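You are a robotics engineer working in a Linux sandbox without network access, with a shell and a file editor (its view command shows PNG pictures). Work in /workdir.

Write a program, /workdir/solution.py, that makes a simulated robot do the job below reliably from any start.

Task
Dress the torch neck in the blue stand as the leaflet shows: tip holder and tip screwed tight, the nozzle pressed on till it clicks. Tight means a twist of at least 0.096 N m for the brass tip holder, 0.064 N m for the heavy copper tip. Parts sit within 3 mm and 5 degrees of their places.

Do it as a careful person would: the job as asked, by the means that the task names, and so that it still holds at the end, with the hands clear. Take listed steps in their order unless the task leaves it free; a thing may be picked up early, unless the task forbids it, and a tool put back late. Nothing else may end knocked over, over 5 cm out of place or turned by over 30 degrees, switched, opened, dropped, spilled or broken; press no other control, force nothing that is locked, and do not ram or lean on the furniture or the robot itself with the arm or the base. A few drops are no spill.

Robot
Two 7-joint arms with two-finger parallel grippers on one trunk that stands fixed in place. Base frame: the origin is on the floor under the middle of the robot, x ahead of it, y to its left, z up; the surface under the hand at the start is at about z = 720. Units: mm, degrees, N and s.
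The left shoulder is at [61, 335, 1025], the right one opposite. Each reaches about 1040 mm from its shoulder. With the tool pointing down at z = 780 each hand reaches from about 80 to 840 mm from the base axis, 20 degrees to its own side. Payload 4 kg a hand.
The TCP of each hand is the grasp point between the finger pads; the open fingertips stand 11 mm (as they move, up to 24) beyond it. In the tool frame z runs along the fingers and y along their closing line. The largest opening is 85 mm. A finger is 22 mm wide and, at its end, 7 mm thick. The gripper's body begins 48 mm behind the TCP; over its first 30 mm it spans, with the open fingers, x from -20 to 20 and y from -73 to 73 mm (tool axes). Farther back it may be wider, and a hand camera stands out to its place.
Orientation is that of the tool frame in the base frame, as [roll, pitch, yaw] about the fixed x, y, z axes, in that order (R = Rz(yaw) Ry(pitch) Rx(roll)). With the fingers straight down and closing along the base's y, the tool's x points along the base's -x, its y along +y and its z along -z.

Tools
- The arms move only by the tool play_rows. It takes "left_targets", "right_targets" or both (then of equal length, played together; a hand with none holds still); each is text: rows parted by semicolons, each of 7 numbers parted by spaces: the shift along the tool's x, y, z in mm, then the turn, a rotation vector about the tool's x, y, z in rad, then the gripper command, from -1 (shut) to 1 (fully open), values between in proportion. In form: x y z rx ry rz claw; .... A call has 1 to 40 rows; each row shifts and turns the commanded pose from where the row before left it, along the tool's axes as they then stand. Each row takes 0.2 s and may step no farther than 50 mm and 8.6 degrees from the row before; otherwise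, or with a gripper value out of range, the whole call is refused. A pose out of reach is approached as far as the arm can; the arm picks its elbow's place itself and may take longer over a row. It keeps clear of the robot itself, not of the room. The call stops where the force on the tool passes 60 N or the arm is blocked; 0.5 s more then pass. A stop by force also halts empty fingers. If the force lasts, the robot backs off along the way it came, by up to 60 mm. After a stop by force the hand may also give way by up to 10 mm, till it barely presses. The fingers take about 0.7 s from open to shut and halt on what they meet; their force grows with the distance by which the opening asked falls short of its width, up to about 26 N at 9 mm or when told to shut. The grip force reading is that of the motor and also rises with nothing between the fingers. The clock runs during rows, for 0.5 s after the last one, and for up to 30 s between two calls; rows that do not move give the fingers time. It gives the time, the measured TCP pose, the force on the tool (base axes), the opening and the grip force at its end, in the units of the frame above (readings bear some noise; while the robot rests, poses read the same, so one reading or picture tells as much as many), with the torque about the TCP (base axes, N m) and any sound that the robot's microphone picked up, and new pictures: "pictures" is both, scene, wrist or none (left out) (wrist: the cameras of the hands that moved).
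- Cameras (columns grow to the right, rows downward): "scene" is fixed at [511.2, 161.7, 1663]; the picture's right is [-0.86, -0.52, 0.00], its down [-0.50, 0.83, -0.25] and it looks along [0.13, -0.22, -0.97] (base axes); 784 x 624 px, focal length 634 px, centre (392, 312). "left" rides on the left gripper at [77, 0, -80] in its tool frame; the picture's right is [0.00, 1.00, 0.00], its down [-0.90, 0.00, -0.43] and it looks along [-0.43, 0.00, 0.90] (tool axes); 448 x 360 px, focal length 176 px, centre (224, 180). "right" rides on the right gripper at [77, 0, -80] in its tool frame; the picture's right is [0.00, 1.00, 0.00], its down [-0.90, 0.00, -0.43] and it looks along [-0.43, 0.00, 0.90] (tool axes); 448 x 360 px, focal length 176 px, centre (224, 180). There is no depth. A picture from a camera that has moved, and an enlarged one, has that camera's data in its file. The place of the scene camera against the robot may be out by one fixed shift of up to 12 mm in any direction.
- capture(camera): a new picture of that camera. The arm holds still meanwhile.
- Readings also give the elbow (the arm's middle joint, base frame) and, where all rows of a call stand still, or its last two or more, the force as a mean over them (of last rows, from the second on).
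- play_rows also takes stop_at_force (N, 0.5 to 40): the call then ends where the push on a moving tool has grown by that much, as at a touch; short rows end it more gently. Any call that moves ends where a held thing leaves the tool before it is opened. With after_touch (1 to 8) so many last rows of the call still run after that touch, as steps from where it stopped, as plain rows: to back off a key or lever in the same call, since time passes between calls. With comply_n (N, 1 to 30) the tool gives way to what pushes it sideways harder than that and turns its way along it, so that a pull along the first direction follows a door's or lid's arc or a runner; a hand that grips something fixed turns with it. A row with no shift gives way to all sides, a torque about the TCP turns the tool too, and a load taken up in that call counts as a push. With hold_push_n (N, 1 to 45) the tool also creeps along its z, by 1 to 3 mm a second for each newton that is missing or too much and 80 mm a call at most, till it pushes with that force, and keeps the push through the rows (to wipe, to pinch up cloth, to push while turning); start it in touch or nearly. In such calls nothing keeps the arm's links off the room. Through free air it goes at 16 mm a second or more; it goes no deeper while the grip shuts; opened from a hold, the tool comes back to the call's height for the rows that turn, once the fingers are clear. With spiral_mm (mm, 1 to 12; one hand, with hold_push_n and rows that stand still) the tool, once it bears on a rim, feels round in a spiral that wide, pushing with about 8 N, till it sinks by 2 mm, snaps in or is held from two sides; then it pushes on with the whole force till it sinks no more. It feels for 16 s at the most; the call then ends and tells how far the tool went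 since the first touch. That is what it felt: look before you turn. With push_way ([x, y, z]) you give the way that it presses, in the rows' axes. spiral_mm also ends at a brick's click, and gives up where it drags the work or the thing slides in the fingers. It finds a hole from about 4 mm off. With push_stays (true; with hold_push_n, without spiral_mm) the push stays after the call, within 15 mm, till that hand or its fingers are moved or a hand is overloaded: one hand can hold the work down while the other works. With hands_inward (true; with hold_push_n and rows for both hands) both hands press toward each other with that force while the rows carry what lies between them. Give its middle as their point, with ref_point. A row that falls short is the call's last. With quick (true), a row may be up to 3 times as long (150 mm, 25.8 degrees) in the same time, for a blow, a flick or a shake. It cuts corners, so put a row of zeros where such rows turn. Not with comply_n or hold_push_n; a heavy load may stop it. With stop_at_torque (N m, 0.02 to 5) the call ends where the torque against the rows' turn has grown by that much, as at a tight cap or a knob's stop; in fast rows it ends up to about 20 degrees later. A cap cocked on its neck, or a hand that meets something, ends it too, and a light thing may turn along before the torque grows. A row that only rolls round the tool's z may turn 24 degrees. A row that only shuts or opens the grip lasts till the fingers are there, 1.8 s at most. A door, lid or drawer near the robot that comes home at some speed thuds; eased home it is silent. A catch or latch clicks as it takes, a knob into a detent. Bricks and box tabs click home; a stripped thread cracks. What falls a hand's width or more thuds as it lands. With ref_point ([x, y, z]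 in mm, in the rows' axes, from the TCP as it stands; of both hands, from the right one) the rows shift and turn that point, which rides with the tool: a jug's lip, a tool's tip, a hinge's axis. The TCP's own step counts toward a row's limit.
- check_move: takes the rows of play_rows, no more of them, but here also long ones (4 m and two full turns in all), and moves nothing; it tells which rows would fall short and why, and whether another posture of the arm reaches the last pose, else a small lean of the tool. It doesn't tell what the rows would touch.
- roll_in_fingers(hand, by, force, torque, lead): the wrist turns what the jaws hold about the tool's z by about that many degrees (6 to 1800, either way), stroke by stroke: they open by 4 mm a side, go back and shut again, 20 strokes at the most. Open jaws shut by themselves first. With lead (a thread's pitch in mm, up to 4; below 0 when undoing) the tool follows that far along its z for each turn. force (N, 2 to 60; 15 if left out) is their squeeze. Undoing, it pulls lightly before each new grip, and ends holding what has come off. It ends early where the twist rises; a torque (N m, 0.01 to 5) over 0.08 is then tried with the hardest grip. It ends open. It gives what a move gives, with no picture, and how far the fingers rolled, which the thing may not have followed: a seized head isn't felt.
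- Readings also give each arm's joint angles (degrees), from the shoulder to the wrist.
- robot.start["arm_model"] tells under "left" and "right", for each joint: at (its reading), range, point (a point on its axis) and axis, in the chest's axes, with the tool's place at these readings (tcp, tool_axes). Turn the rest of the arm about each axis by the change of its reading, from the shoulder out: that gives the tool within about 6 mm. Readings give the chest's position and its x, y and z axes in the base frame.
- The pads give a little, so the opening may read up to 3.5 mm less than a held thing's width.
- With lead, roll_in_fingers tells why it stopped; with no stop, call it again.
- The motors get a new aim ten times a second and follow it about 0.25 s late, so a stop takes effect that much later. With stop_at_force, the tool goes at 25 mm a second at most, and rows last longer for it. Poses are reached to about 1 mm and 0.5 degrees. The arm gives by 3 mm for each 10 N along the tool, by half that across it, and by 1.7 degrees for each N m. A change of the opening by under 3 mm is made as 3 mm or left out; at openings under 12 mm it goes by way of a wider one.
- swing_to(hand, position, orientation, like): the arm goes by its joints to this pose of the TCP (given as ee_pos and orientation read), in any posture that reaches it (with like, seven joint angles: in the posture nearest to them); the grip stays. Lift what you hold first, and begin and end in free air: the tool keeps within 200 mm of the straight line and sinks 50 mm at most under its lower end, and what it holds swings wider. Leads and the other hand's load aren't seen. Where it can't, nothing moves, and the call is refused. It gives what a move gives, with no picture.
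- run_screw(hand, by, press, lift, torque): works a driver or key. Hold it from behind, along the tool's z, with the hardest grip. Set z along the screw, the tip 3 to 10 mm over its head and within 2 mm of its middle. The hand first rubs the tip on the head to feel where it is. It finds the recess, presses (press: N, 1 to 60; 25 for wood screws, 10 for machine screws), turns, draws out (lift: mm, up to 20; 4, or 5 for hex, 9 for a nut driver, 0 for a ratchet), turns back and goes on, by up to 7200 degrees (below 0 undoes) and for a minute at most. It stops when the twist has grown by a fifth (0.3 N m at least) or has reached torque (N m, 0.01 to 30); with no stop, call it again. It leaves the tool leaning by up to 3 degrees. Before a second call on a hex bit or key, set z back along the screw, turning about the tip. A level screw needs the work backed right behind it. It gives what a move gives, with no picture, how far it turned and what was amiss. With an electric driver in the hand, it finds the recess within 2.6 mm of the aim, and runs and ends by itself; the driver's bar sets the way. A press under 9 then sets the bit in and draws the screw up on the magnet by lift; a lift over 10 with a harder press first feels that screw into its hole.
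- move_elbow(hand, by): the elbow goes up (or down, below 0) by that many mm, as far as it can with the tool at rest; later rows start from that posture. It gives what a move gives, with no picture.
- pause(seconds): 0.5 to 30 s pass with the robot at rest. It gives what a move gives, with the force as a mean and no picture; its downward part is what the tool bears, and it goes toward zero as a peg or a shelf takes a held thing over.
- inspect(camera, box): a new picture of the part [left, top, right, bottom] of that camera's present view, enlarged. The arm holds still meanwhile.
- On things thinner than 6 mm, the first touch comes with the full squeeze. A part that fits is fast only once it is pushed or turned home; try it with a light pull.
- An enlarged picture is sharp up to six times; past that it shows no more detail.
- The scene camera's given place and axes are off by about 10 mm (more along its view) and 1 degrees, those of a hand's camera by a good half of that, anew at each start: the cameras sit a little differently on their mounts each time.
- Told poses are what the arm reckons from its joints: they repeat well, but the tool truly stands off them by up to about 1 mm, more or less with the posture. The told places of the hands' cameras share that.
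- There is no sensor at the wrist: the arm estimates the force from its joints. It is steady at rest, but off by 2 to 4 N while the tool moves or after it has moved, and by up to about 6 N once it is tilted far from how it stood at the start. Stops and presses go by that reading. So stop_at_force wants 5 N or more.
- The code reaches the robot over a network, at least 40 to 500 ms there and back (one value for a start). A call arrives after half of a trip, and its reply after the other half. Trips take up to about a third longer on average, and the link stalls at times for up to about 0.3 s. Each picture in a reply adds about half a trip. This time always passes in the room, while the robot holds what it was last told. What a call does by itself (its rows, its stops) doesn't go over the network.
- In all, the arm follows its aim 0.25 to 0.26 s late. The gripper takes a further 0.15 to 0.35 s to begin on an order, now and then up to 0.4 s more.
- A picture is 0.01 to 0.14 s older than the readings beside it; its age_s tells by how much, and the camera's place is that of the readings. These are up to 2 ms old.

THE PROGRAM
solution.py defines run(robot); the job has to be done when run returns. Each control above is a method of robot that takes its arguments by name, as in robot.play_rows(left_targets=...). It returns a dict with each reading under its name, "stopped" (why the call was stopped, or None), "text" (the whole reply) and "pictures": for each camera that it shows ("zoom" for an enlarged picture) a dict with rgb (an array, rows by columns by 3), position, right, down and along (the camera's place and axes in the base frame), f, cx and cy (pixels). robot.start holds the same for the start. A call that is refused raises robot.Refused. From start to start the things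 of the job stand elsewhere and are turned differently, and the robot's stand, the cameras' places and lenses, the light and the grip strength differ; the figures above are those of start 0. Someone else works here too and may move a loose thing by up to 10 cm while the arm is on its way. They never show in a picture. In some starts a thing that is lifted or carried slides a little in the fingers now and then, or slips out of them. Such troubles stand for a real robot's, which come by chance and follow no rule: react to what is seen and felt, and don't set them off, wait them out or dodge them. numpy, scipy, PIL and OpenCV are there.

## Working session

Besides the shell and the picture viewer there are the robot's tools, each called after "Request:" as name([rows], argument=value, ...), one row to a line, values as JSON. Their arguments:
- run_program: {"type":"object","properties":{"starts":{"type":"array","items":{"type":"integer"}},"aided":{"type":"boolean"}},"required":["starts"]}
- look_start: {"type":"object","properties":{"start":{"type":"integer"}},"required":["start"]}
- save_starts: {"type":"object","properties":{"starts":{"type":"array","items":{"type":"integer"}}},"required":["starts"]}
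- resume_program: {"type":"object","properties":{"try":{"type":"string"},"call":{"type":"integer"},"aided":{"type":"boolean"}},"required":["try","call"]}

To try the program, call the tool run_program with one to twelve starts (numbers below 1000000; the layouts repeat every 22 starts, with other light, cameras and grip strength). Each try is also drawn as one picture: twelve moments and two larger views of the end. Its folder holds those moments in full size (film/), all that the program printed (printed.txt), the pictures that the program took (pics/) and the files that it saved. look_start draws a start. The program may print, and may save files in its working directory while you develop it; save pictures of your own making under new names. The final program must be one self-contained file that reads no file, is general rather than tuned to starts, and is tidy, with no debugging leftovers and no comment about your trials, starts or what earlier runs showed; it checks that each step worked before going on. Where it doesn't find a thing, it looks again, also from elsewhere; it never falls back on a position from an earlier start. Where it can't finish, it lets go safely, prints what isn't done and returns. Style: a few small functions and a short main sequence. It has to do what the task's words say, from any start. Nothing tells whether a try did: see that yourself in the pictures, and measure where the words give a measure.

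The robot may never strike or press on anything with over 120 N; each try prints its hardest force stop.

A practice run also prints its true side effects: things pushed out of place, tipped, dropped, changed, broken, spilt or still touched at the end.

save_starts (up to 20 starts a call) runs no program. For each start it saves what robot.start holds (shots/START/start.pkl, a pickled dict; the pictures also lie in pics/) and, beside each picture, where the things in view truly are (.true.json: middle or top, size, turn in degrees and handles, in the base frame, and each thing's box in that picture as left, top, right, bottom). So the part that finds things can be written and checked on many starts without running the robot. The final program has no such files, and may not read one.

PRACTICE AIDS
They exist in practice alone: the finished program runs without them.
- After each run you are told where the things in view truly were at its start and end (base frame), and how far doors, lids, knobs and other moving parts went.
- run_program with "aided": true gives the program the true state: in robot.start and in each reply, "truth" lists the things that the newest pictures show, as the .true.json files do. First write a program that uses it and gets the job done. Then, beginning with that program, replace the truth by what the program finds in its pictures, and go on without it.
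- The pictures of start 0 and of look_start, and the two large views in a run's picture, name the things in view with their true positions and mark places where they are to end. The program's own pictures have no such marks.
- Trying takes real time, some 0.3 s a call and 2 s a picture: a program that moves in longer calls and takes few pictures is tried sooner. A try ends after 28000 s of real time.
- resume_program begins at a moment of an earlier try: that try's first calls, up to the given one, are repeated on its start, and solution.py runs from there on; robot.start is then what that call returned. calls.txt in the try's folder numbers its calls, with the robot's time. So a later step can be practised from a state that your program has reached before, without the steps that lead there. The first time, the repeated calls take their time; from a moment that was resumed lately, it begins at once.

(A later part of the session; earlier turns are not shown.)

```bash
cd /workdir; cat dev/f_plan.py dev/g_find.py
```

```text
# ---------------------------------------------------------------- choosing a grasp

Part = namedtuple("Part", "name shape colour poses zone hem seat perch entry")
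PARTS = [Part(name, SHAPES[name], COLOURS[name], POSES[name], *rest) for name, *rest in (
    ("insulator", (0, 11.8), 0, 0, 0, 20), ("spring", (0, 9.8), 0, 12, 12, 24), ("holder", (13, 30), 13, 23, 29, 30.2),
    ("diffuser", (0, 16), 0, 35, 35, 47), ("tip", (8, 30), 5.5, 45, 50, 51.2), ("nozzle", (0, 55), 20, 0, 0, 20))]
Grasp = namedtuple("Grasp", "cost tool part width direct")
ANGLES = np.add.outer([-180, -90, 0, 90], [-30, -20, -12, -6, 0, 6, 12, 20, 30, 45]).ravel()
GAP = 3.0                               # between an open finger and the part


def diameter(part):
    return 2 * np.interp(np.mean(part.zone), *part.shape.outline.T)


def standing(arm, held, point, top):
    """The tool pose that stands the held part upright on a point and can lift it over the height top, or None."""
    T = np.linalg.inv(held)
    way, out = T[:3, 2] + 0.1 * T[:3, 0], arm.outward(point)
    towards = np.degrees(np.arctan2(out[1], out[0]) - np.arctan2(way[1], way[0]))
    for aside in (0, -15, 15, -30, 30, -45, -60):
        low = shifted(spin(Z, towards + aside * arm.side) @ T, point)
        if arm.reaches(low, shifted(low, Z * (top + 10 - point[2]))):
            return low
    return None


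def holds(part, slant):
    """Poses of the part held by its sides, its axis slanting so from the hand's, each with a cost."""
    low, high = part.zone
    turned = along(spin(Y, 180 - slant), -Z * (low + high) / 2)
    contact = apply(turned, np.arange(low + 0.25, high, 0.5)[:, None] * Z)
    back = apply(turned, part.shape.surface())[:, 2].min()
    for x in np.arange(-8, 9) * max(2, (high - low) / 14):
        for z in range(int(-36 - back), 45):
            held, on_pad = shifted(turned, [x, 0, z]), contact + [x, 0, z]
            depth = np.clip(np.min([11 - np.abs(on_pad[:, 0]), FINGERTIP - on_pad[:, 2], on_pad[:, 2]], axis=0) / 5, 0, 1)
            if depth.sum() > 5:
                centre = depth @ on_pad / depth.sum()
                lever = np.linalg.norm(centre - apply(held, part.shape.middle)) + abs(centre[0])
                yield held, max(1.5 - depth.sum() / 20, 0) + lever / 40


def ways_to_hold(arm, part, stud, top):
    """Tool poses in the part's frame: cost, pose, width between the pads, whether the part can be set on so."""
    width = diameter(part)
    for slant in ANGLES:
        options = list(holds(part, slant))
        reach = options and -35 <= slant <= 95 and standing(arm, options[0][0], stud + Z * part.perch, top) is not None
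        for held, cost in options:
            tool = np.linalg.inv(held)
            free = apply(tool, fingers(width))[:, 2].min() > part.hem
            direct = reach and free and apply(tool, BODY)[:, 2].min() + part.perch > -5
            if free or not part.shape.hexagon:
                yield cost + 2 * (not direct), tool, width, direct
    for side, x, z in np.ndindex(2, 7, 8) if part.shape.high < 60 else ():
        tool = along(frame(part.shape.middle, -X, Y * (2 * side - 1)), [6 - 2 * x, 0, -14 - z])
        yield 3 + abs(x - 3) / 10 + z / 10, tool, part.shape.high, False


def grasps(arm, part, T, stud, top):
    """All grasps from above that keep the fingers off what the part rests on; the best first."""
    floor = apply(T, part.shape.surface())[:, 2].min() + 1.2
    ends = [T, T @ pose(np.diag([1, -1, -1]), 2 * part.shape.middle)] if part.poses is RINGS else [T]
    rolled = np.array([end @ spin(Z, np.degrees(np.arctan2(end[2, 1], end[2, 0])) + roll) for end in ends for roll in ANGLES])
    found = []
    for cost, tool, width, direct in ways_to_hold(arm, part, stud, top):
        tools = rolled @ tool
        lowest = (tools[:, 2, :3] @ fingers(width + 2 * GAP).T).min(1) + tools[:, 2, 3]
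        for k in np.flatnonzero((tools[:, 2, 2] < -0.65) & (lowest > floor)):
            found.append(Grasp(cost + np.arccos(min(-tools[k, 2, 2], 1)) / 1.2, tools[k], rolled[k], width, direct))
    return sorted(found, key=lambda grasp: grasp.cost)


def crowding(tree, tool, opening):
    """How near the hand comes to the obstacles, or to the leaflet that leans back behind the work."""
    body = apply(tool, BODY)
    near = [margin - np.minimum(tree.query(points, distance_upper_bound=margin)[0], margin)
            for points, margin in ((apply(tool, fingers(opening)), 3.5), (body, 12.0))]
    beyond = body[:, 0] - 0.4 * (body[:, 2] - TABLE) - max(tool[0, 3] + 20, 830)
    return (near[0] ** 2).sum() / 25 + (near[1] ** 2).sum() / 100 + max(beyond.max(), 0) / 10


def choose_grasp(arm, part, T, tree, stud, top, failed=()):
    """The best grasp that the arm reaches and that is unlike those that failed, or None."""
    best, reached = None, {}
    for grasp in grasps(arm, part, T, stud, top):
        if best and grasp.cost >= best.cost:
            break
        key = grasp.tool[:3, :3].round(2).tobytes()
        if key not in reached:
            reached[key] = arm.reaches(grasp.tool, along(grasp.tool, -70 * Z))
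        if reached[key]:
            tips = apply(grasp.tool, fingers(grasp.width)[::20])
            alike = sum(np.abs(apply(tool, fingers(grasp.width)[::20]) - tips).mean() < 4 for tool in failed)
            cost = grasp.cost + crowding(tree, grasp.tool, grasp.width + 2 * GAP) + 3 * alike
            if not best or cost < best.cost:
                best = grasp._replace(cost=cost)
    return best


# ---------------------------------------------------------------- finding things

BLUE = (-0.5, -0.7), (-0.12, -0.3)
COLLAR = 797.0                          # about how high the stand holds the neck's collar
LOOKOUTS = (640, 200, 15), (700, 60, 25), (640, 400, 15), (720, 250, 30)        # x, y to the arm's side, lean


class Job:
    """The robot and what it knows: the pose of the neck's collar, the shape of what is on it, the last panoramas."""

    def __init__(self, robot):
        self.robot = robot
        self.arms = left, right = Arm(robot, "left"), Arm(robot, "right")
        left.other, right.other = right, left
        self.neck, self.stack, self.panoramas = None, STUD, []

    def nearer(self, point):
        return self.arms[int(point[1] < 0)]

    def on_neck(self, height):
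        return self.neck[:3, 3] + Z * height


def surveys(job):
    """Panoramas from both hands: those at hand, then new ones from one lookout after another."""
    if job.panoramas:
        yield job.panoramas
    for x, y, lean in LOOKOUTS:
        views = []
        for arm in job.arms:
            T = frame(0, -Z, X) @ spin(Y, lean)
            arm.swing(shifted(T, np.array([x, y * arm.side, 1100]) - apply(T, CAMERA[:3, 3])))
            views.append(arm.panorama())
        job.panoramas = views
        yield views


def share(view, colour, places, radius):
    """How much of the picture around each place has a colour."""
    if (colour, radius) not in view.maps:
        view.maps[colour, radius] = cv2.blur(view.shows(colour), (int(2 * radius * view.scale(places[0])),) * 2)
    pixels = view.project(places)
    return sample(view.maps[colour, radius], pixels[None])[0] * ((pixels > 10) & (pixels < view.size - 10)).all(1)


def calibration_views(arm, point):
    """Pictures of a point from many sides."""
    base, views = pose(arm.leaning([point], Z * 85, 5)[0][:3, :3], point), []
    for lean, aside, roll, *local in ((0, 0, 0, 0, 0, 95), (0, 0, 0, 80, 0, 95), (0, 0, 0, 70, 70, 150), (0, 0, 0, 0, 0, 200),
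                                      (0, 0, 90, 70, -70, 110), (0, 0, 90, 0, 0, 95), (0, 0, -90, 0, 0, 95),
                                      (35, 0, 90, 40, 0, 130), (35, 0, 0, 0, 0, 110), (15, 25, 0, 0, 0, 100), (15, -25, 0, 0, 0, 100)):
        T = arm.cleared(along(base @ spin(Y, lean) @ spin(X, aside) @ spin(Z, roll), -np.array(local)))
        if arm.solve(T) is not None:
            arm.swing(T)
            views.append(arm.look(point, 42))
    return views


def calibrate(job, arm, place):
    """Finds the neck near a place, and with it how the arm's camera sits on its mount; tells whether it did."""
    views = calibration_views(arm, place)
    T = pose(np.eye(3), place - job.stack.middle)
    for search in (20, 2):
        T, quality = fit(views, job.stack, T, search, tilt=(0.001,) * 3, mount=arm)
    note("calibrated", arm.name, T[:3, 3], quality, arm.mount[:3, 3], len(views))  #D
    if quality < 0.45 or abs(T[2, 3] - COLLAR) > 15:
        arm.mount = np.eye(4)
        return False
    job.neck = pose(np.eye(3), T[:3, 3])
    return True


def find_neck(job):
    """Looks for the neck over the stand's blue plate."""
    for views in surveys(job):
        found = [item for view in views for item in candidates(
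            view, job.stack, ANY, [np.eye(4)], COLLAR + job.stack.middle[2],
            lambda places: share(view, BLUE, places * [1, 1, 0] + Z * (TABLE + 10), 30) > 0.35)]
        for score, place in sorted(found, key=lambda item: -item[0])[:2]:
            note("neck candidate", score, place)  #D
            if all(calibrate(job, arm, place) for arm in job.arms[::-1]):
                return
    raise Lost("the neck was not found")


def likely_places(job, view, part):
    """A test for places that show the part's colour, and not the neck."""
    neck = view.project(np.array([job.on_neck(h) for h in np.linspace(-10, job.stack.high, 8)]))

    def likely(places):
        clear = np.linalg.norm(view.project(places)[:, None] - neck, axis=2).min(1) > 20 * view.scale(job.on_neck(0))
        return clear & (share(view, part.colour, places, 10) > 0.08)
    return likely


def identify(near, wide, part, place):
    """The pose of the part if these pictures show it, and not one like it, near the place."""
    places = block((-14, 14), (-14, 14), (-8, 18), 1.3) + place
    rivals = [other for other in PARTS if (other.poses is part.poses and other.colour == part.colour)]
    fits = {other.name: best_fit(near, other.shape, [T for _, T in matches(wide, other.shape, other.colour, other.poses, places)[:8]])
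            for other in rivals}
    T, quality = fits[part.name]
    note("identify", part.name, place, apply(T, part.shape.middle), T[:3, 2], {k: round(v[1], 2) for k, v in fits.items()})  #D
    return T if quality > 0.4 and quality == max(q for _, q in fits.values()) else None


def examine(arm, part, place):
    """Looks at a place from five sides; gives the part's pose and the obstacles around it, or None."""
    middle = np.array([min(place[0], 810) - 30, place[1], 1015])
    stations = arm.leaning([middle + 80 * heading(72 * k + 27) for k in range(5)], CAMERA[:3, 3])
    arm.swing(stations[0])
    near, wide = [], []
    for T in stations:
        arm.move(T)
        near.append(arm.look(place, part.shape.high / 2 + 25))
        wide.append(arm.look(place, 110))
    keep("examine", part.name, near + wide, place)  #D
    T = identify(near, wide, part, place)
    return None if T is None else (arm, T, obstacles(relief(wide), part.shape, T))


def find_part(job, part, last_seen):
    """The arm that found the part, the part's pose and the obstacles around it."""
    found = last_seen is not None and examine(job.nearer(last_seen), part, last_seen)
    if found:
        return found
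    tried = []

    def promise(item):
        score, place = item
        return score - 0.12 * (not 510 < place[0] < 850) - 0.2 * sum(np.linalg.norm(place - other) < 25 for other in tried)

    for views in surveys(job):
        places = [item for view in views
                  for item in candidates(view, part.shape, part.colour, part.poses, TABLE + 10, likely_places(job, view, part))]
        note("candidates", part.name, [(round(float(s), 2), *p[:2].round().tolist()) for s, p in sorted(places, key=promise)[::-1][:5]])  #D
        for _ in places[:3]:
            score, place = max(places, key=promise)
            tried.append(place)
            found = score > 0.35 and examine(job.nearer(place), part, place)
            if found:
                return found
    raise Lost(f"the {part.name} was not found")


def free_spot(job, arm):
    """The middle of the largest bare patch of the table within the arm's easy reach."""
    view = job.panoramas[job.arms.index(arm)]
    grid = np.stack(np.meshgrid(np.arange(500, 820, 2.0), np.arange(-100, 400, 2.0) * arm.side, TABLE), -1)[:, :, 0]
    edges = cv2.blur(np.float32(np.linalg.norm(np.dstack(view.slopes), axis=2) > 5 * view.grain), (5, 5))
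    bare = sample(cv2.blur(view.shows(GREY), (5, 5)) - 2 * edges, view.project(grid)) > 0.5
    room = cv2.distanceTransform(np.pad(np.uint8(bare), 1), cv2.DIST_L2, 5)[1:-1, 1:-1]
    room *= np.linalg.norm((grid - arm.pivots[1])[..., :2], axis=2) < 660
    return grid[np.unravel_index(room.argmax(), room.shape)]
```

```bash
cd /workdir; cat dev/h_do.py dev/dbg2.py
```

```text
# ---------------------------------------------------------------- handling the parts

def picture(arm, shape, T):
    return arm.look(apply(T, shape.middle), (shape.high - shape.low) / 2 + 18)


def pick_up(arm, part, grasp):
    """Takes a last look, grips the part and lifts it; gives its pose in the tool frame."""
    shape, T = part.shape, grasp.part
    arm.swing(along(grasp.tool, [-70, 0, -100]))
    arm.grip(grasp.width + 2 * GAP)
    views = [picture(arm, shape, T)]
    hover = shifted(along(grasp.tool, -25 * Z), 45 * Z)
    arm.move(arm.cleared(hover))
    arm.move(hover)
    views.append(picture(arm, shape, T))
    T, quality = fit(views, shape, T, 3, slack=(2, 2, 2), tilt=(0.05,) * 3)
    shift = apply(T, shape.middle) - apply(grasp.part, shape.middle)
    note("hover", part.name, quality, shift)  #D
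    if quality < 0.35:
        keep("hover", part.name, views, T)  #D
        raise Trouble(f"the {part.name} is no longer where it was seen")
    tool = shifted(grasp.tool, shift)
    if not arm.feel(along(tool, -25 * Z), 9, 5):
        arm.settle(along(tool, -25 * Z))
        arm.feel(tool, 7, 1.5)
    note("down", part.name, arm.pose[:3, 3] - tool[:3, 3], arm.force, arm.width)  #D
    if np.linalg.norm(arm.pose[:3, 3] - tool[:3, 3]) > 2:
        raise Trouble(f"the fingers met something beside the {part.name}")
    views.append(picture(arm, shape, T))
    T, quality = fit(views, shape, T, slack=(1, 1, 1), tilt=(0.05,) * 3)
    keep("pick", part.name, views, T)  #D
    arm.grip(0)
    note("gripped", part.name, quality, arm.width, grasp.width, apply(np.linalg.inv(arm.pose) @ T, shape.middle))  #D
    if not -4 < arm.width - grasp.width < 2:
        arm.grip(grasp.width + 2 * GAP)
        raise Trouble(f"the fingers missed the {part.name}")
    held = np.linalg.inv(arm.pose) @ T
    arm.load = apply(held, shape.surface())
    arm.move(shifted(arm.aim, 30 * Z), 6)
    return held


def in_hand(arm, part, held):
    """The held part's pose in the tool frame as the camera shows it now: between the pads it can slide and tilt."""
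    shape = part.shape
    middle = apply(held, shape.middle) * [1, 0, 1]
    held = along(frame(middle, held[:3, 2] * [1, 0, 1], held[:3, 0]), -shape.middle)
    view = picture(arm, shape, arm.pose @ held)
    limits = dict(tilt=(0.01, 0.2, 0.01), axes=arm.pose[:3, :3])
    guesses = [(arm.pose @ held, 0)] + [(arm.pose @ shifted(spin(Y, by), middle) @ shifted(held, -middle), 8) for by in (0, -12, 12)]
    T, quality = max((fit([view], shape, T, search, (3, 0.2, 3), **limits) for T, search in guesses), key=lambda found: found[1])
    slid = np.linalg.norm(np.subtract(*view.project(np.array([T[:3, 3], (arm.pose @ held)[:3, 3]])))) / view.scale(T[:3, 3])
    loose = apply(np.linalg.inv(arm.pose) @ T, shape.middle) - middle  #D
    if slid < 1:
        T, _ = fit([view], shape, arm.pose @ held, slack=(0.3 + slid, 0.2, 0.3 + slid), **limits)
    note("in hand", part.name, quality, slid, loose, apply(np.linalg.inv(arm.pose) @ T, shape.middle) - middle, angle(T[:3, 2], (arm.pose @ held)[:3, 2]))  #D
    keep("inhand", part.name, [view], T)  #D
    if quality < 0.25:
        raise Trouble(f"the {part.name} has shifted in the fingers")
    return np.linalg.inv(arm.pose) @ T


def lay_down(job, arm, attitude):
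    """Lays what the hand holds on a bare patch of the table, the hand leaning as it did to take it; gives the place."""
    spot = free_spot(job, arm)
    for by in (0, 30, -30, 60, -60, 120, -120, 180):
        T = spin(Z, by) @ pose(attitude[:3, :3], 0)
        points = apply(T, np.vstack([arm.load, fingers(arm.width)]))
        T = shifted(T, spot - np.r_[apply(T, arm.load).mean(0)[:2], points[:, 2].min()])
        if arm.reaches(T, shifted(T, 70 * Z)):
            break
    arm.swing(T)
    if not arm.feel(shifted(T, 10 * Z), 9, 8):
        arm.feel(shifted(T, -5 * Z), 5, 1)
    note("laid", spot, arm.pose[2, 3] - T[2, 3])  #D
    arm.grip(arm.width + 2 * GAP + 3)
    arm.move(along(arm.aim, -25 * Z), 5)
    return spot + 8 * Z


def roll_clear(arm, part, T, tree):
    """Rolls a lying part away from what it lies against, under the shut fingertips; gives its new place."""
    middle, across = apply(T, part.shape.middle), unit(np.cross(T[:3, 2], Z))
    away = max(across, -across, key=lambda way: tree.query(middle + 22 * way + 3 * Z)[0])
    surface = apply(T, part.shape.surface())
    crest = surface[surface[:, 2] > surface[:, 2].max() - 0.6].mean(0)
    tools = [along(frame(crest - 3 * away, slope * arm.outward(middle) - Z, away), -FINGERTIP * Z) for slope in (0, 0.15, 0.3, 0.6)]
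    tool = next((tool for tool in tools if arm.reaches(tool, shifted(tool, 70 * Z))), tools[-1])
    arm.swing(tool)
    arm.grip(0)
    if arm.feel(shifted(tool, 10 * Z), 9, 6) or not arm.feel(shifted(tool, -8 * Z), 5, 1):
        raise Trouble(f"the fingers could not get at the {part.name}")
    note("rolling", arm.pose[2, 3] - tool[2, 3], arm.force)  #D
    arm.feel(shifted(arm.aim, 22 * away - Z), 12, 1)
    arm.move(shifted(arm.aim, 15 * Z), 2)
    return middle + 11 * away


def side_views(arm, tool, shape, T):
    """Two pictures of a shape on the neck, from either side of a tool pose over it."""
    stations = [arm.drawn_in(shifted(along(tool, [0, side, -80]), 20 * Z)) for side in (70, -70)]
    arm.swing(stations[0])
    views = []
    for station in stations:
        arm.move(station)
        views.append(picture(arm, shape, T))
    return views


def aim_at_neck(job, arm, tool, shape):
    """Measures the neck anew, with the arm standing as it will for the work."""
    views = side_views(arm, tool, shape, job.neck)
    T, quality = fit(views, shape, job.neck, 5, slack=(3, 3, 1), tilt=(0.001,) * 3)
    note("neck", arm.name, T[:3, 3], quality)  #D
    keep("neck", "", views, T)  #D
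    if quality < 0.3:
        raise Trouble("the neck is not where it was")
    job.neck = pose(np.eye(3), T[:3, 3])


def set_on(job, arm, part, held):
    """Lowers the held part over or into what is on the neck, feeling for the way in, and lets go of it."""
    top = job.stack.high
    stand = lambda: standing(arm, held, job.on_neck(part.perch), job.on_neck(top)[2])
    aim_at_neck(job, arm, shifted(stand(), Z * (top + 8 - part.perch)), job.stack)
    held = in_hand(arm, part, held)
    tool = stand()
    if tool is None or apply(tool, BODY)[:, 2].min() < job.on_neck(-10)[2]:
        raise Trouble(f"the {part.name} has turned in the fingers")
    height = lambda: (arm.pose @ held)[2, 3] - job.neck[2, 3]
    arm.move(shifted(tool, Z * (top + 20 - part.perch)), 15)
    across, level = tool[:3, 1], top + 5
    for ahead, aside in ((0, 0), (1, 0), (-1, 0), (0, 1), (0, -1), (2, 0), (-2, 0), (1.5, 1.3), (-1.5, -1.3), (1.5, -1.3), (-1.5, 1.3)):
        goal = shifted(tool, ahead * np.cross(across, Z) + aside * across)
        arm.settle(shifted(goal, Z * (level - part.perch)))
        before = arm.force  #D
        touched = arm.feel(shifted(arm.aim, Z * (part.perch - level - 5)), 5, 1.2)
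        note("lowered", part.name, ahead, aside, touched, height(), (arm.pose @ held)[:2, 3] - job.neck[:2, 3], arm.force - before, sounds(arm))  #D
        if height() < part.entry:
            arm.grip(diameter(part) + 10)
            arm.move(along(arm.aim, -50 * Z), 10)
            return tool
        level = height() + 4
        arm.move(shifted(arm.aim, 5 * Z))
    raise Trouble(f"the {part.name} would not go on")


def height_on_neck(job, arm, part, tool):
    """How high the part sits on the neck, as the camera shows it."""
    shape, top = part.shape, job.stack.high
    views = side_views(arm, shifted(tool, Z * (top + 8 - part.perch)), piled(job.stack, shape, part.perch), job.neck)
    starts = [shifted(job.neck @ spin(Z, by), Z * h) for h in np.arange(part.seat, top + 3, 3)
              for by in ((0, 20, 40) if shape.hexagon else (0,))]
    T, quality = max((fit(views, shape, T, slack=(1, 1, 3), tilt=(0.03,) * 3) for T in starts), key=lambda found: found[1])
    note("sits", part.name, T[:3, 3] - job.neck[:3, 3], angle(T[:3, 2], Z), quality)  #D
    keep("sits", part.name, views, T)  #D
    if quality < 0.3:
        raise Trouble(f"the {part.name} is not on the neck")
    return T[2, 3] - job.neck[2, 3]


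def over_neck(job, arm, lean, degrees, height, depth=14):
    """The tool over the neck, turned so far from outward, with its lowest fingertip at a height."""
    T = spin(Z, degrees) @ frame(0, -Z, arm.outward(job.on_neck(0))) @ spin(Y, lean)
    return shifted(T, job.on_neck(height) - np.r_[apply(T, depth * Z)[:2], apply(T, fingers(14))[:, 2].min()])


def stance(job, height):
    """The arm, the lean and the half stroke with which to work from above."""
    for lean, half in ((0, 90), (10, 60), (18, 60), (18, 30), (28, 30)):
        for arm in job.nearer(job.on_neck(0)), job.nearer(job.on_neck(0)).other:
            if arm.reaches(*(over_neck(job, arm, lean, turned, height + 25) for turned in (-half, 0, half))):
                return arm, lean, half
    raise Lost("the neck is out of reach")


def screw_tight(job, part):
    """Turns the part stroke by stroke until the twist stops three strokes in a row."""
    height, lead, torque, opening = THREADS[part.name]
    arm, lean, half = stance(job, height)
    tool = lambda turned, rise=0: over_neck(job, arm, lean, turned, height + rise + lead * turned / 360)
    aim_at_neck(job, arm, tool(0, 30), piled(job.stack, part.shape, part.perch))
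    arm.grip(opening)
    arm.move(tool(0, 45), 15)
    arm.settle(tool(0))
    start, now, total, stops = half, 0, 0, 0
    while stops < 3 and total < 2400:
        arm.follow([tool(turned) for turned in np.linspace(now, start, int(abs(start - now) / (8 if lean else 20)) + 2)[1:]])
        arm.settle(tool(start))
        arm.grip(0)
        t0, f0 = job.robot.last[arm.name + "_ft_torque"][2], arm.force  #D
        if arm.width < 8:
            raise Trouble(f"the {part.name} is not on the neck")
        stopped = arm.follow([tool(turned) for turned in np.arange(start - 4, -half - 1, -4)], stop_at_torque=torque)["stopped"]
        now = np.degrees(rotvec(arm.pose[:3, :3] @ tool(0)[:3, :3].T)[2])
        total, stops = total + start - now, stops + 1 if stopped and start - now < 35 else 0
        strokes.append(f"{start - now:.0f}{'!' * bool(stopped)}/{job.robot.last[arm.name + '_ft_torque'][2] - t0:.2f}/{arm.width:.1f}/{np.linalg.norm(f0[:2]):.0f}{sounds(arm)}")  #D
        arm.grip(opening)
        start = now + 60 * max((half + 15 - now) // 60, 1) + 4 * bool(stopped)
    note("screwed", part.name, arm.name, lean, half, total, " ".join(strokes)); strokes.clear()  #D
    arm.follow([tool(turned) for turned in np.linspace(now, 0, 14)])
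    arm.move(tool(0, 45), 10)
    return arm, tool(0, -10)


THREADS = {"holder": (25.5, 1.5, 0.15, 28), "tip": (57, 1.25, 0.12, 22)}       # grip height, lead, twist, opening


def press_home(job, part):
    """Presses on the nozzle's top with the fingertips until it clicks."""
    height = part.shape.high
    arm, lean, _ = stance(job, height + 10)
    tool = lambda rise: over_neck(job, arm, lean, 0, height + rise, FINGERTIP)
    aim_at_neck(job, arm, tool(30), part.shape)
    arm.grip(12)
    arm.move(tool(40), 15)
    arm.feel(tool(-3), 5, 1.5)
    f0 = arm.force
    for _ in range(40):
        arm.follow([shifted(arm.aim, -Z)])
        note("press", arm.pose[2, 3] - tool(0)[2, 3], arm.force - f0, sounds(arm))  #D
        if arm.force[2] - f0[2] > 35:
            break
    arm.move(tool(40), 10)
    return arm, tool(-30)


def fasten(job, arm, part, tool):
    """Checks that the part is on the neck, screws or presses it home, and checks that it sits."""
    height = height_on_neck(job, arm, part, tool)
    if part.name in THREADS and height < part.perch + 2.5:
        height = height_on_neck(job, *(lambda a, t: (a, part, t))(*screw_tight(job, part)))
    if part.name == "nozzle":
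        height = height_on_neck(job, *(lambda a, t: (a, part, t))(*press_home(job, part)))
    if height > part.seat + 2.5:
        raise Trouble(f"the {part.name} sits {height - part.seat:.0f} mm too high")


def let_go(job, attitude):
    """Lays down what a hand still holds, or opens it; gives the place of what was laid down."""
    for arm in job.arms:
        if arm.load is not None:
            return lay_down(job, arm, attitude)
        if not arm.parked:
            arm.grip(max(arm.opening, arm.width + 6))
            arm.move(along(arm.aim, -25 * Z), 8)
    return None


def fit_part(job, part):
    """Finds a part, brings it to the neck and makes it fast; after a mishap it looks and tries again."""
    last_seen, failed, attitude = None, [], None
    for _ in range(8):
        try:
            arm, T, tree = find_part(job, part, last_seen)
            last_seen = apply(T, part.shape.middle)
            grasp = choose_grasp(arm, part, T, tree, job.on_neck(0), job.on_neck(job.stack.high)[2], failed)
            note("grasp", grasp and (round(grasp.cost, 2), grasp.direct, round(angle(grasp.tool[:3, 2], -Z)), round(angle(grasp.tool[:3, 2], -grasp.part[:3, 2]))))  #D
            if not grasp or grasp.cost > 8:
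                last_seen = roll_clear(arm, part, T, tree)
                continue
            attitude = grasp.tool
            failed.append(attitude)
            held = pick_up(arm, part, grasp)
            if not grasp.direct:
                last_seen = lay_down(job, arm, attitude)
                continue
            tool = set_on(job, arm, part, held)
            last_seen = job.on_neck(part.perch + part.shape.middle[2])
            fasten(job, arm, part, tool)
            job.stack = piled(job.stack, part.shape, part.seat)
            return
        except (Trouble, job.robot.Refused) as trouble:
            print(f"{part.name}: {trouble}")
            note("trouble", truth(part.name), tb())  #D
            laid = let_go(job, attitude)
            last_seen, job.panoramas = (last_seen, []) if laid is None else (laid, job.panoramas)
    raise Lost(f"the {part.name} could not be fitted")


def run(robot):
    robot = spy(robot)  #D
    job, left_to_do = Job(robot), list(PARTS)
    try:
        for arm in job.arms:
            arm.unfold()
        find_neck(job)
        while left_to_do:
            fit_part(job, left_to_do[0])
            note("DONE", truth(left_to_do[0].name))  #D
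            left_to_do.pop(0)
    except (Lost, Trouble, robot.Refused) as trouble:
        print(f"Not done: {', '.join(part.name for part in left_to_do)}, as {trouble}.")
        note(tb())  #D
    for arm in job.arms:
        if not arm.parked:
            arm.park()


import pickle, time, sys, traceback, os
np.set_printoptions(precision=2, suppress=True, linewidth=200)
SPY = None; strokes = []; LOG = open("log.txt", "w", buffering=1)
class Spy:
    def __init__(s, robot):
        s.r=robot; s.start=robot.start; s.Refused=robot.Refused; s.n=0; s.truth={}; s.last=robot.start; s.heard=[]
    def __getattr__(s,name):
        f=getattr(s.r,name)
        def g(**k):
            s.n+=1
            r=f(**k)
            if 'time' in r: s.last=r
            for t in r.get('truth') or []: s.truth[t['name'].split()[-1]]=t
            for l in r['text'].split('\n'):
                if any(w in l for w in ('sound','click','thud','crack','heard')): s.heard.append(l); note('HEARD',l,r.get('sound'))
            if r.get('stopped') and not k.get('stop_at_force') and not k.get('stop_at_torque'): note('STOPPED',name,r['stopped'])
            return r
        return g
def spy(robot):
    global SPY
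    SPY=Spy(robot);return SPY
def note(*a):
    print(f"[{SPY.n} {SPY.last.get('time',0):.0f}s cpu{time.process_time():.0f}]",*[round(float(v),2) if isinstance(v,(float,np.floating)) else v for v in a],file=LOG)
def sounds(arm):
    h=' '.join(SPY.heard);SPY.heard.clear();return h
def truth(n):
    t=SPY.truth.get(n);return t and (t['centre'],t.get('tilt'))
def tb(): return ' '.join(f'{f.name}:{f.lineno}' for f in traceback.extract_tb(sys.exc_info()[2]))
def keep(tag,name,views,T):
    pickle.dump(dict(T=T,truth=SPY.truth.get(name),views=[dict(rgb=np.uint8(np.clip(v.rgb,0,255)),position=v.told[:3,3],right=v.told[:3,0],along=v.told[:3,2],f=v.f,cx=v.centre[0]+.5,cy=v.centre[1]+.5,hand=v.arm.name,mount=v.arm.mount,white=v.arm.white,tool=v.arm.pose) for v in views]),open(f'k{SPY.n:04d}_{tag}_{name}.pkl','wb'))
```

```bash
cd /workdir; cat dev/mk.sh dev/off.py dev/x0.py dev/ov.py dev/mont.py; echo; cat runs/025_start3/log.txt | cut -c1-260; ls runs/025_start3 | head -50
```

```text
cd /workdir; cat $(for f in "$@"; do echo dev/$f.py; done) > solution.py; python3 -c "import ast;ast.parse(open('solution.py').read())"
import os
exec(''.join(open(f'/workdir/dev/{n}.py').read() for n in os.environ.get('MODS','a_base b_arm c_fit d_parts').split()+['ov']))
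np.set_printoptions(precision=2,suppress=True,linewidth=180)
def getlog(s):
    log=pickle.load(open(glob.glob(f'/workdir/runs/02[12]_start{s}/log.pkl')[0],'rb'))
    arms={'left':FA(),'right':FA()}
    f=f'/workdir/dev/mounts{s}.pkl'
    if os.path.exists(f):
        for n,m in pickle.load(open(f,'rb')).items(): arms[n].mount,arms[n].stud=m
    return log,arms,(lambda p:View(p,arms[p['hand']]))
def white(view):
    c=-np.diff(view.image,axis=2)[::8,::8].reshape(-1,2);w=np.median(c,0)
    for _ in range(3): w=np.median(c[(np.abs(c-w)<.15).all(1)],0)
    return w
def pano(p):
    p=dict(p);rows=[joined([p['rgb'][360*r:360*r+360,448*c:448*c+448] for c in range(4)]).swapaxes(0,1) for r in range(3)]
    p['rgb']=joined(rows).swapaxes(0,1);return p
FA.white=np.zeros(2)
import os
def setup(robot,s=0):
    live=robot.start
    robot=Spy(robot)
    if 'arm_model' not in live or 'left' not in live['pictures']:
        robot.start=pickle.load(open(f'/workdir/shots/{s}/start.pkl','rb'))
    L,R=Arm(robot,'left'),Arm(robot,'right')
    if robot.start is not live:
        r=robot.pause(seconds=.5)
        for a in (L,R): a.read(r);a.aim=a.pose;a.opening=a.width if r[a.name+'_finger_force']<3 else 0
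    L.mount=pose(turn(np.radians([-0.59,0.09,-0.01])),[2.32,0.89,2.65]);R.mount=pose(turn(np.radians([-0.35,-0.21,-0.18])),[0.44,-4.24,-2.87])
    return robot,L,R
def reach_of(w): return 24-57*(1-np.sqrt(1-(max(w/2-6,0)/57)**2))
S={'left':np.array([639.37,-53.24,797.4]),'right':np.array([639.97,-54.38,796.7])}
def park(a): a.swing(frame(np.array([520,330*a.side,1000.]),-Z,X))
def watch(R,h=20):
    z=unit(np.array([.55,.6,-.25]));p=S['right']+Z*h
    R.swing(frame(p-z*110-Z*15,z,Z))
def tr(robot,name):
    for t in robot.truth:
        if name in t['name']: print('  truth',t['name'],t['centre'],t.get('tilt'),t.get('yaw'))
import json,glob,sys,pickle,time
sys.path.insert(0,'/workdir/dev')
from mont import mont
from PIL import Image
import numpy as np, cv2
class FA:
    def __init__(s): s.mount=np.eye(4)
def load(f):
    p=json.load(open(f.replace('.png','.json')));p['rgb']=np.array(Image.open(f).convert('RGB'));return p
def draw(view,items,k=2):
    im=cv2.resize(np.clip(view.rgb,0,255).astype(np.uint8),None,fx=k,fy=k,interpolation=cv2.INTER_CUBIC)
    for shape,T in items:
        for p in view.outline(shape,T,0.8)[2]:
            cv2.circle(im,tuple(np.round(((p+.5)*k-.5)*16).astype(int)),16,(0,255,0),-1,cv2.LINE_AA,4)
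    return im
import sys
from PIL import Image
def mont(files,out='/tmp/m.png',cols=3,w=None):
    ims=[Image.open(f).convert('RGB') if isinstance(f,str) else Image.fromarray(f) for f in files]
    if w: ims=[i.resize((w,int(i.height*w/i.width)),Image.LANCZOS) for i in ims]
    W=max(i.width for i in ims);H=max(i.height for i in ims)
    cols=min(cols,len(ims));rows=(len(ims)+cols-1)//cols
    M=Image.new('RGB',(W*cols,H*rows))
    for k,i in enumerate(ims): M.paste(i,(W*(k%cols),H*(k//cols)))
    M.save(out)
if __name__=='__main__':
    mont(sys.argv[3:],cols=int(sys.argv[1]),w=int(sys.argv[2]) or None)

[33 29s cpu4] neck candidate 0.72 [630.45  43.98 809.8 ]
[74 108s cpu5] calibrated right [632.3   39.51 797.02] 0.86 [ 0.31 -2.53  6.5 ] 11
[114 183s cpu6] calibrated left [633.21  39.48 797.3 ] 0.82 [-6.6  -4.5  -1.52] 11
[114 183s cpu9] candidates insulator [(0.86, 523.0, 323.0), (0.56, 856.0, -477.0), (0.43, 880.0, -329.0), (0.42, 869.0, -352.0), (0.38, 888.0, -397.0)]
[140 210s cpu11] identify insulator [522.99 322.85 730.  ] [521.68 323.95 725.56] [-0. -0.  1.] {'insulator': 0.86}
[140 210s cpu18] grasp (np.float64(0.8), np.True_, 0, 0)
[149 229s cpu18] hover insulator 0.98 [ 0.02 -0.38 -0.35]
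[154 239s cpu18] down insulator [ 0.21 -0.6  -0.2 ] [-0.5 -1.3 -0.9] 26.5
[157 242s cpu18] gripped insulator 0.94 20.3 20.1 [ 0.23 -0.67 19.88]
[166 254s cpu18] neck left [633.43  39.43 797.41] 0.91
[168 256s cpu18] in hand insulator 0.94 0.66 [ 0.89  0.21 -0.19] [ 0.73  0.22 -0.  ] 0.24
[172 268s cpu18] lowered insulator 0 0 True 0.1 [0.02 0.36] [-0.4 -0.8  1.1] 
[181 278s cpu19] sits insulator [0.07 0.25 0.71] 0.73 0.7
[181 278s cpu19] DONE ([632.0, 40.0, 804.0], 0)
[181 278s cpu28] candidates spring [(0.85, 586.0, -71.0), (0.82, 736.0, 202.0), (0.8, 589.0, -71.0), (0.76, 640.0, -168.0), (0.76, 521.0, 325.0)]
[209 314s cpu33] identify spring [586.27 -70.95 730.  ] [587.68 -71.3  731.47] [ 0.05 -0.24  0.97] {'spring': 0.48, 'diffuser': 0.73}
[237 346s cpu37] identify spring [735.52 202.25 730.  ] [736.45 202.17 724.13] [-0. -0.  1.] {'spring': 0.85, 'diffuser': 0.59}
[237 346s cpu43] grasp (np.float64(1.24), np.True_, 0, 0)
[247 373s cpu43] hover spring 0.85 [-0.12 -0.15 -0.03]
[252 382s cpu43] down spring [-0.47 -0.02  1.32] [-0.9 -1.4  0.5] 25.4
[255 385s cpu43] gripped spring 0.89 19.9 19.1 [-5.98  0.46 21.57]
[264 402s cpu43] neck left [633.4   39.84 797.39] 0.77
[266 404s cpu44] in hand spring 0.96 0.55 [ 0.89  0.12 -0.26] [0.58 0.13 0.09] 0.41
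[272 415s cpu44] lowered spring 0 0 True 12.21 [-0.48 -0.27] [0.7 1.  0.9] 
[281 425s cpu44] sits spring [-0.15 -0.7  12.2 ] 0.45 0.64
[281 425s cpu44] DONE ([632.0, 39.0, 815.0], 0)
[281 425s cpu46] candidates holder [(0.72, 627.0, 286.0), (0.33, 880.0, 387.0), (0.32, 874.0, 516.0), (0.18, 644.0, 274.0), (0.26, 874.0, 406.0)]
[308 453s cpu51] identify holder [626.87 285.83 730.  ] [627.65 283.48 739.42] [ 0.94 -0.33 -0.11] {'holder': 0.9}
[308 453s cpu56] grasp (np.float64(1.29), np.True_, 6, 90)
[317 472s cpu56] hover holder 0.92 [-0.62 -0.18 -0.37]
[322 482s cpu56] down holder [0.44 0.51 1.43] [-1.  -0.6  1.5] 18.7
[325 485s cpu56] gripped holder 0.91 12.9 12.4 [-14.51   0.86  21.52]
[326 486s cpu56] trouble ([627.0, 283.0, 770.0], 96) fit_part:1184 set_on:1041 aim_at_neck:1028 side_views:1018 swing:269
[330 501s cpu57] laid [576. 184. 720.] -0.83
[360 531s cpu60] identify holder [576. 184. 728.] [575.91 184.85 727.58] [ 0.94 -0.33 -0.11] {'holder': 0.85}
[360 531s cpu65] grasp (np.float64(1.03), np.True_, 6, 90)
[369 549s cpu65] hover holder 0.91 [-0.16 -0.2  -0.23]
[374 559s cpu65] down holder [ 0.35  0.43 -0.34] [ 0.2 -2.2  0.2] 17.9
[377 562s cpu65] gripped holder 0.88 12.9 12.4 [-12.92   0.54  19.66]
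[378 564s cpu65] trouble ([575.0, 184.0, 759.0], 96) fit_part:1184 set_on:1041 aim_at_neck:1028 side_views:1018 swing:269
[382 578s cpu65] laid [576. 184. 720.] -0.22
[412 607s cpu69] identify holder [576. 184. 728.] [577.22 184.13 727.6 ] [ 0.94 -0.33 -0.1 ] {'holder': 0.77}
[412 607s cpu74] grasp (np.float64(1.76), np.True_, 18, 78)
[422 626s cpu74] hover holder 0.91 [-0.36 -0.23 -0.55]
[425 634s cpu74] down holder [ 1.16 -0.73  1.24] [0.  0.6 1.2] 17.9
[428 637s cpu74] gripped holder 0.89 12.9 12.4 [-14.68  -0.33  25.07]
[429 639s cpu74] trouble ([576.0, 183.0, 759.0], 96) fit_part:1184 set_on:1041 aim_at_neck:1028 side_views:1018 swing:269
[433 652s cpu74] laid [576. 184. 720.] -0.73
[463 684s cpu79] identify holder [576. 184. 728.] [577.02 182.71 727.76] [ 0.93 -0.34 -0.11] {'holder': 0.87}
[463 684s cpu84] grasp (np.float64(3.26), np.False_, 6, 90)
[475 718s cpu84] hover holder 0.92 [-0.53  0.41  0.42]
[480 727s cpu84] down holder [-0.16 -0.96  1.27] [-0.5 -1.   0.6] 17.9
[483 730s cpu84] gripped holder 0.92 12.9 12.4 [14.61  1.2  21.55]
[488 752s cpu85] STOPPED swing_to stopped (left hand): the arm was blocked (upper arm on something outside); the commanded pose is now the measured one
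[488 752s cpu85] trouble ([603.0, 126.0, 930.0], 157) fit_part:1182 lay_down:988 swing:280 hop:250
[494 774s cpu85] laid [576. 184. 720.] 0.02
[524 809s cpu89] identify holder [576. 184. 728.] [576.71 182.76 727.18] [ 0.93 -0.35 -0.11] {'holder': 0.81}
[524 809s cpu94] grasp (np.float64(3.69), False, 6, 90)
[534 831s cpu94] hover holder 0.96 [ 0.12 -0.25  0.6 ]
[536 838s cpu94] down holder [ 0.19  0.06 -0.46] [ 0.8  1.  -0.9] 35.9
[539 840s cpu94] gripped holder 0.96 30.0 30.0 [-0.16 -0.27 19.73]
[544 856s cpu94] laid [576. 184. 720.] -0.15
[574 888s cpu99] identify holder [576. 184. 728.] [577.47 183.52 727.08] [ 0.93 -0.35 -0.11] {'holder': 0.87}
[574 888s cpu104] grasp (np.float64(3.69), False, 6, 90)
[584 912s cpu104] hover holder 0.92 [-0.2  -0.51  0.97]
[589 922s cpu104] down holder [0.79 0.06 0.07] [-0.2 -0.9  0.1] 36.3
[592 925s cpu104] gripped holder 0.9 30.0 30.0 [ 0.29  0.79 20.76]
[597 940s cpu104] laid [576. 184. 720.] -0.38
[627 974s cpu108] identify holder [576. 184. 728.] [578.32 183.35 727.69] [ 0.93 -0.36 -0.11] {'holder': 0.82}
[627 974s cpu113] grasp (np.float64(4.68), np.True_, 13, 84)
[637 994s cpu113] hover holder 0.92 [-0.14 -0.09 -0.1 ]
[642 1003s cpu113] down holder [ 0.22  0.54 -0.56] [ 1.  -0.8  1.8] 18.3
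[645 1006s cpu114] gripped holder 0.89 12.9 12.4 [-16.51   0.43  22.08]
[646 1008s cpu114] trouble ([578.0, 183.0, 758.0], 96) fit_part:1184 set_on:1041 aim_at_neck:1028 side_views:1018 swing:269
[650 1022s cpu114] laid [576. 184. 720.] -0.5
[680 1052s cpu118] identify holder [576. 184. 728.] [576.01 184.69 727.62] [ 0.93 -0.36 -0.11] {'holder': 0.86}
[680 1052s cpu123] grasp (np.float64(4.32), np.False_, 14, 90)
[690 1077s cpu123] hover holder 0.93 [ 0.02 -0.07 -0.5 ]
[692 1084s cpu123] down holder [-0.04 -0.13 -0.22] [-1.9 -0.9 -0.1] 17.9
[695 1087s cpu123] gripped holder 0.92 12.9 12.4 [12.64 -0.02 23.01]
[700 1102s cpu123] laid [576. 184. 720.] -1.02
[702 1106s cpu123] run:1205 fit_part:1194
calls.txt
film
film.png
k0140_examine_insulator.pkl
k0156_pick_insulator.pkl
k0166_neck_.pkl
k0168_inhand_insulator.pkl
k0181_sits_insulator.pkl
k0209_examine_spring.pkl
k0237_examine_spring.pkl
k0254_pick_spring.pkl
k0264_neck_.pkl
k0266_inhand_spring.pkl
k0281_sits_spring.pkl
k0308_examine_holder.pkl
k0324_pick_holder.pkl
k0360_examine_holder.pkl
k0376_pick_holder.pkl
k0412_examine_holder.pkl
k0427_pick_holder.pkl
k0463_examine_holder.pkl
k0482_pick_holder.pkl
k0524_examine_holder.pkl
k0538_pick_holder.pkl
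k0574_examine_holder.pkl
k0591_pick_holder.pkl
k0627_examine_holder.pkl
k0644_pick_holder.pkl
k0680_examine_holder.pkl
k0694_pick_holder.pkl
log.txt
pics
printed.txt
solution.py
```

View /workdir/start0/pics/000_scene.png

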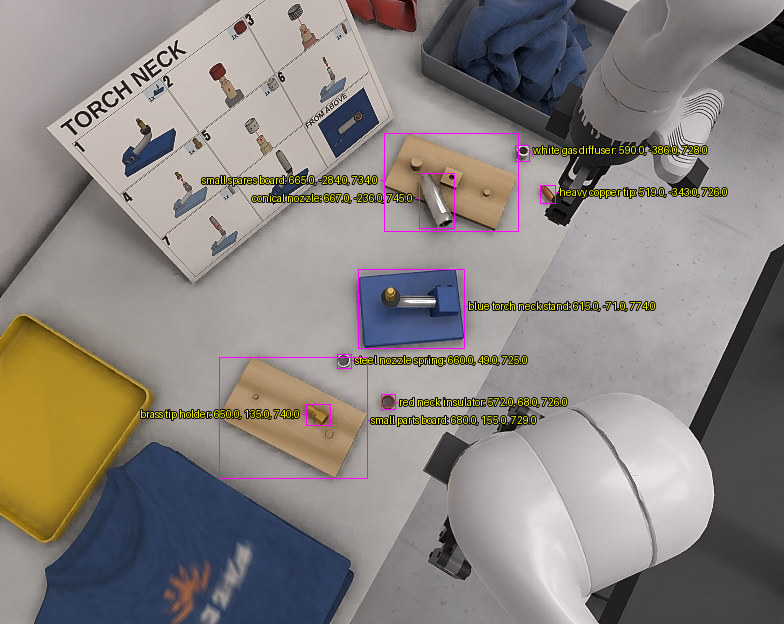

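```bash
cd /workdir/runs; for d in 021_* 022_* 023_* 024_* 025_*; do echo $d $(ls $d/pics | wc -l) $(wc -l < $d/calls.txt) $(stat -c '%y' $d/solution.py | cut -c12-19) $(ls -tr --full-time $d/pics | sed -n 2p | awk '{print substr($7,1,8)}') $(ls -tr --full-time $d/pics | tail -1 | awk '{print substr($7,1,8)}')  $(stat -c '%y' $d/calls.txt | cut -c12-19); done; ls -l --full-time 025_start3/*.pkl | awk '{print substr($7,1,8),$9}' | head -12; cat 025_start6/log.txt | cut -c1-220 | head -40; df -h /workdir | tail -1
```

```text
021_start1 202 253 08:17:24 00:00:00 00:00:00 00:00:00
021_start8 200 256 08:17:24 00:00:00 00:00:00 00:00:00
022_start0 202 258 08:25:30 00:00:00 00:00:00 00:00:00
022_start10 202 255 08:25:36 00:00:00 00:00:00 00:00:00
022_start11 200 253 08:25:01 00:00:00 00:00:00 00:00:00
022_start2 202 259 08:25:32 00:00:00 00:00:00 00:00:00
022_start3 202 262 08:24:56 00:00:00 00:00:00 00:00:00
022_start4 202 254 08:24:56 00:00:00 00:00:00 00:00:00
022_start5 202 260 08:26:04 00:00:00 00:00:00 00:00:00
022_start6 202 258 08:25:33 00:00:00 00:00:00 00:00:00
022_start7 202 261 08:24:57 00:00:00 00:00:00 00:00:00
022_start9 202 259 08:26:00 00:00:00 00:00:00 00:00:00
023_start0 8 346 08:50:43 00:00:00 00:00:00 00:00:00
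024_start0 2 351 08:52:47 00:00:00 00:00:00 00:00:00
025_start3 398 705 09:53:01 00:00:00 00:00:00 00:00:00
025_start6 546 785 09:52:59 00:00:00 00:00:00 00:00:00
10:00:23 025_start3/k0140_examine_insulator.pkl
10:01:32 025_start3/k0156_pick_insulator.pkl
10:02:13 025_start3/k0166_neck_.pkl
10:02:18 025_start3/k0168_inhand_insulator.pkl
10:03:13 025_start3/k0181_sits_insulator.pkl
10:04:36 025_start3/k0209_examine_spring.pkl
10:05:43 025_start3/k0237_examine_spring.pkl
10:07:00 025_start3/k0254_pick_spring.pkl
10:07:49 025_start3/k0264_neck_.pkl
10:07:53 025_start3/k0266_inhand_spring.pkl
10:08:42 025_start3/k0281_sits_spring.pkl
10:09:38 025_start3/k0308_examine_holder.pkl
[33 30s cpu4] neck candidate 0.69 [636.42  57.11 809.8 ]
[74 108s cpu5] calibrated right [639.14  60.09 796.42] 0.85 [-3.84 -2.56 -3.64] 11
[113 180s cpu6] calibrated left [639.02  61.38 797.95] 0.73 [  4.07   1.14 -10.08] 11
[113 180s cpu9] candidates insulator [(0.75, 713.0, 255.0), (0.54, 893.0, -395.0), (0.47, 893.0, -341.0), (0.41, 861.0, -421.0), (0.39, 866.0, -300.0)]
[139 205s cpu12] identify insulator [712.84 254.82 730.  ] [712.91 254.93 727.11] [ 0. -0.  1.] {'insulator': 0.91}
[139 205s cpu18] grasp (np.float64(0.8), np.True_, 0, 0)
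[149 230s cpu18] hover insulator 0.93 [-0.49  0.02 -0.05]
[151 237s cpu18] down insulator [ 0.06 -0.25 -0.87] [ 0.5 -0.4  0. ] 26.5
[154 240s cpu18] gripped insulator 0.85 20.3 20.1 [ 0.17  0.43 19.27]
[163 256s cpu18] neck left [639.42  61.58 798.63] 0.93
[165 257s cpu18] in hand insulator 0.92 0.65 [-0.96 -0.29  0.2 ] [-0.73 -0.26 -0.12] 1.19
[171 268s cpu19] lowered insulator 0 0 True 10.24 [ 0.08 -0.23] [ 2.2 -2.2  1.9] 
[180 278s cpu19] sits insulator [ 0.08 -0.29  0.58] 1.28 0.66
[180 278s cpu19] DONE ([639.0, 60.0, 804.0], 180)
[180 278s cpu28] candidates spring [(0.81, 684.0, -48.0), (0.8, 684.0, -31.0), (0.74, 671.0, -178.0), (0.74, 627.0, 243.0), (0.68, 712.0, 254.0)]
[208 315s cpu33] identify spring [684.18 -48.46 730.  ] [681.77 -37.44 741.53] [ 0.03 -0.09  1.  ] {'spring': 0.52, 'diffuser': 0.77}
[235 339s cpu37] identify spring [ 671.04 -177.87  730.  ] [ 669.68 -178.    744.21] [ 0.01 -1.    0.04] {'spring': 0.42, 'diffuser': 0.35}
[235 339s cpu49] grasp (np.float64(4.61), False, 6, 90)
[244 365s cpu49] hover spring 0.47 [ 0.28 -0.4  -0.03]
[249 375s cpu49] down spring [0.42 0.74 4.82] [ 1.9 -2.7  2.4] 16.4
[249 375s cpu49] trouble ([626.0, 241.0, 725.0], 0) fit_part:1180 pick_up:944
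[279 402s cpu53] identify spring [ 669.68 -178.    744.21] [ 669.91 -176.73  738.69] [-0.02 -1.   -0.07] {'spring': 0.32, 'diffuser': 0.3}
[310 421s cpu62] candidates spring [(0.8, 684.0, -49.0), (0.8, 684.0, -31.0), (0.73, 671.0, -175.0), (0.73, 627.0, 242.0), (0.8, 510.0, 161.0)]
[336 454s cpu67] identify spring [684.18 -48.85 730.  ] [681.59 -37.22 742.04] [ 0.08 -0.23  0.97] {'spring': 0.5, 'diffuser': 0.75}
[363 479s cpu71] identify spring [ 671.04 -174.78  730.  ] [ 669.58 -175.6   743.12] [ 0.01 -1.    0.05] {'spring': 0.4, 'diffuser': 0.36}
[391 507s cpu75] identify spring [626.87 242.49 730.  ] [625.5  242.28 725.26] [-0.01  0.    1.  ] {'spring': 0.83, 'diffuser': 0.56}
[391 507s cpu83] grasp (np.float64(1.49), np.True_, 1, 0)
[400 529s cpu83] hover spring 0.88 [0.05 0.34 1.08]
[405 538s cpu83] down spring [-0.18 -0.24 -0.21] [0.8 0.2 1.1] 25.0
[408 541s cpu83] gripped spring 0.89 19.5 19.1 [-7.77 -0.07 21.08]
[416 552s cpu83] neck left [639.19  61.41 798.38] 0.87
[418 553s cpu83] in hand spring 0.97 0.05 [-0.59 -0.03  0.76] [-0.03 -0.01  0.08] 0.31
[424 564s cpu83] lowered spring 0 0 True 13.09 [ 0.36 -0.76] [1.8 0.4 0.3] 
[433 574s cpu84] sits spring [ 0.11 -0.33 12.44] 0.57 0.7
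[433 574s cpu84] DONE ([639.0, 60.0, 815.0], 0)
[433 574s cpu86] candidates holder [(0.62, 513.0, 301.0), (0.31, 880.0, 441.0), (0.26, 874.0, 511.0), (0.18, 874.0, 533.0), (0.14, 507.0, 320.0)]
[461 603s cpu90] identify holder [513.43 301.   730.  ] [511.39 300.23 729.07] [-0.16  0.98 -0.11] {'holder': 0.86}
[461 603s cpu94] grasp (np.float64(1.2), np.True_, 6, 90)
[470 623s cpu94] hover holder 0.84 [-0.33  0.96  0.71]
[475 632s cpu94] down holder [-0.01 -0.24 -1.01] [-0.5 -1.6  0.6] 18.3
/dev/vda        252G  2.8G   79G   4% /
```

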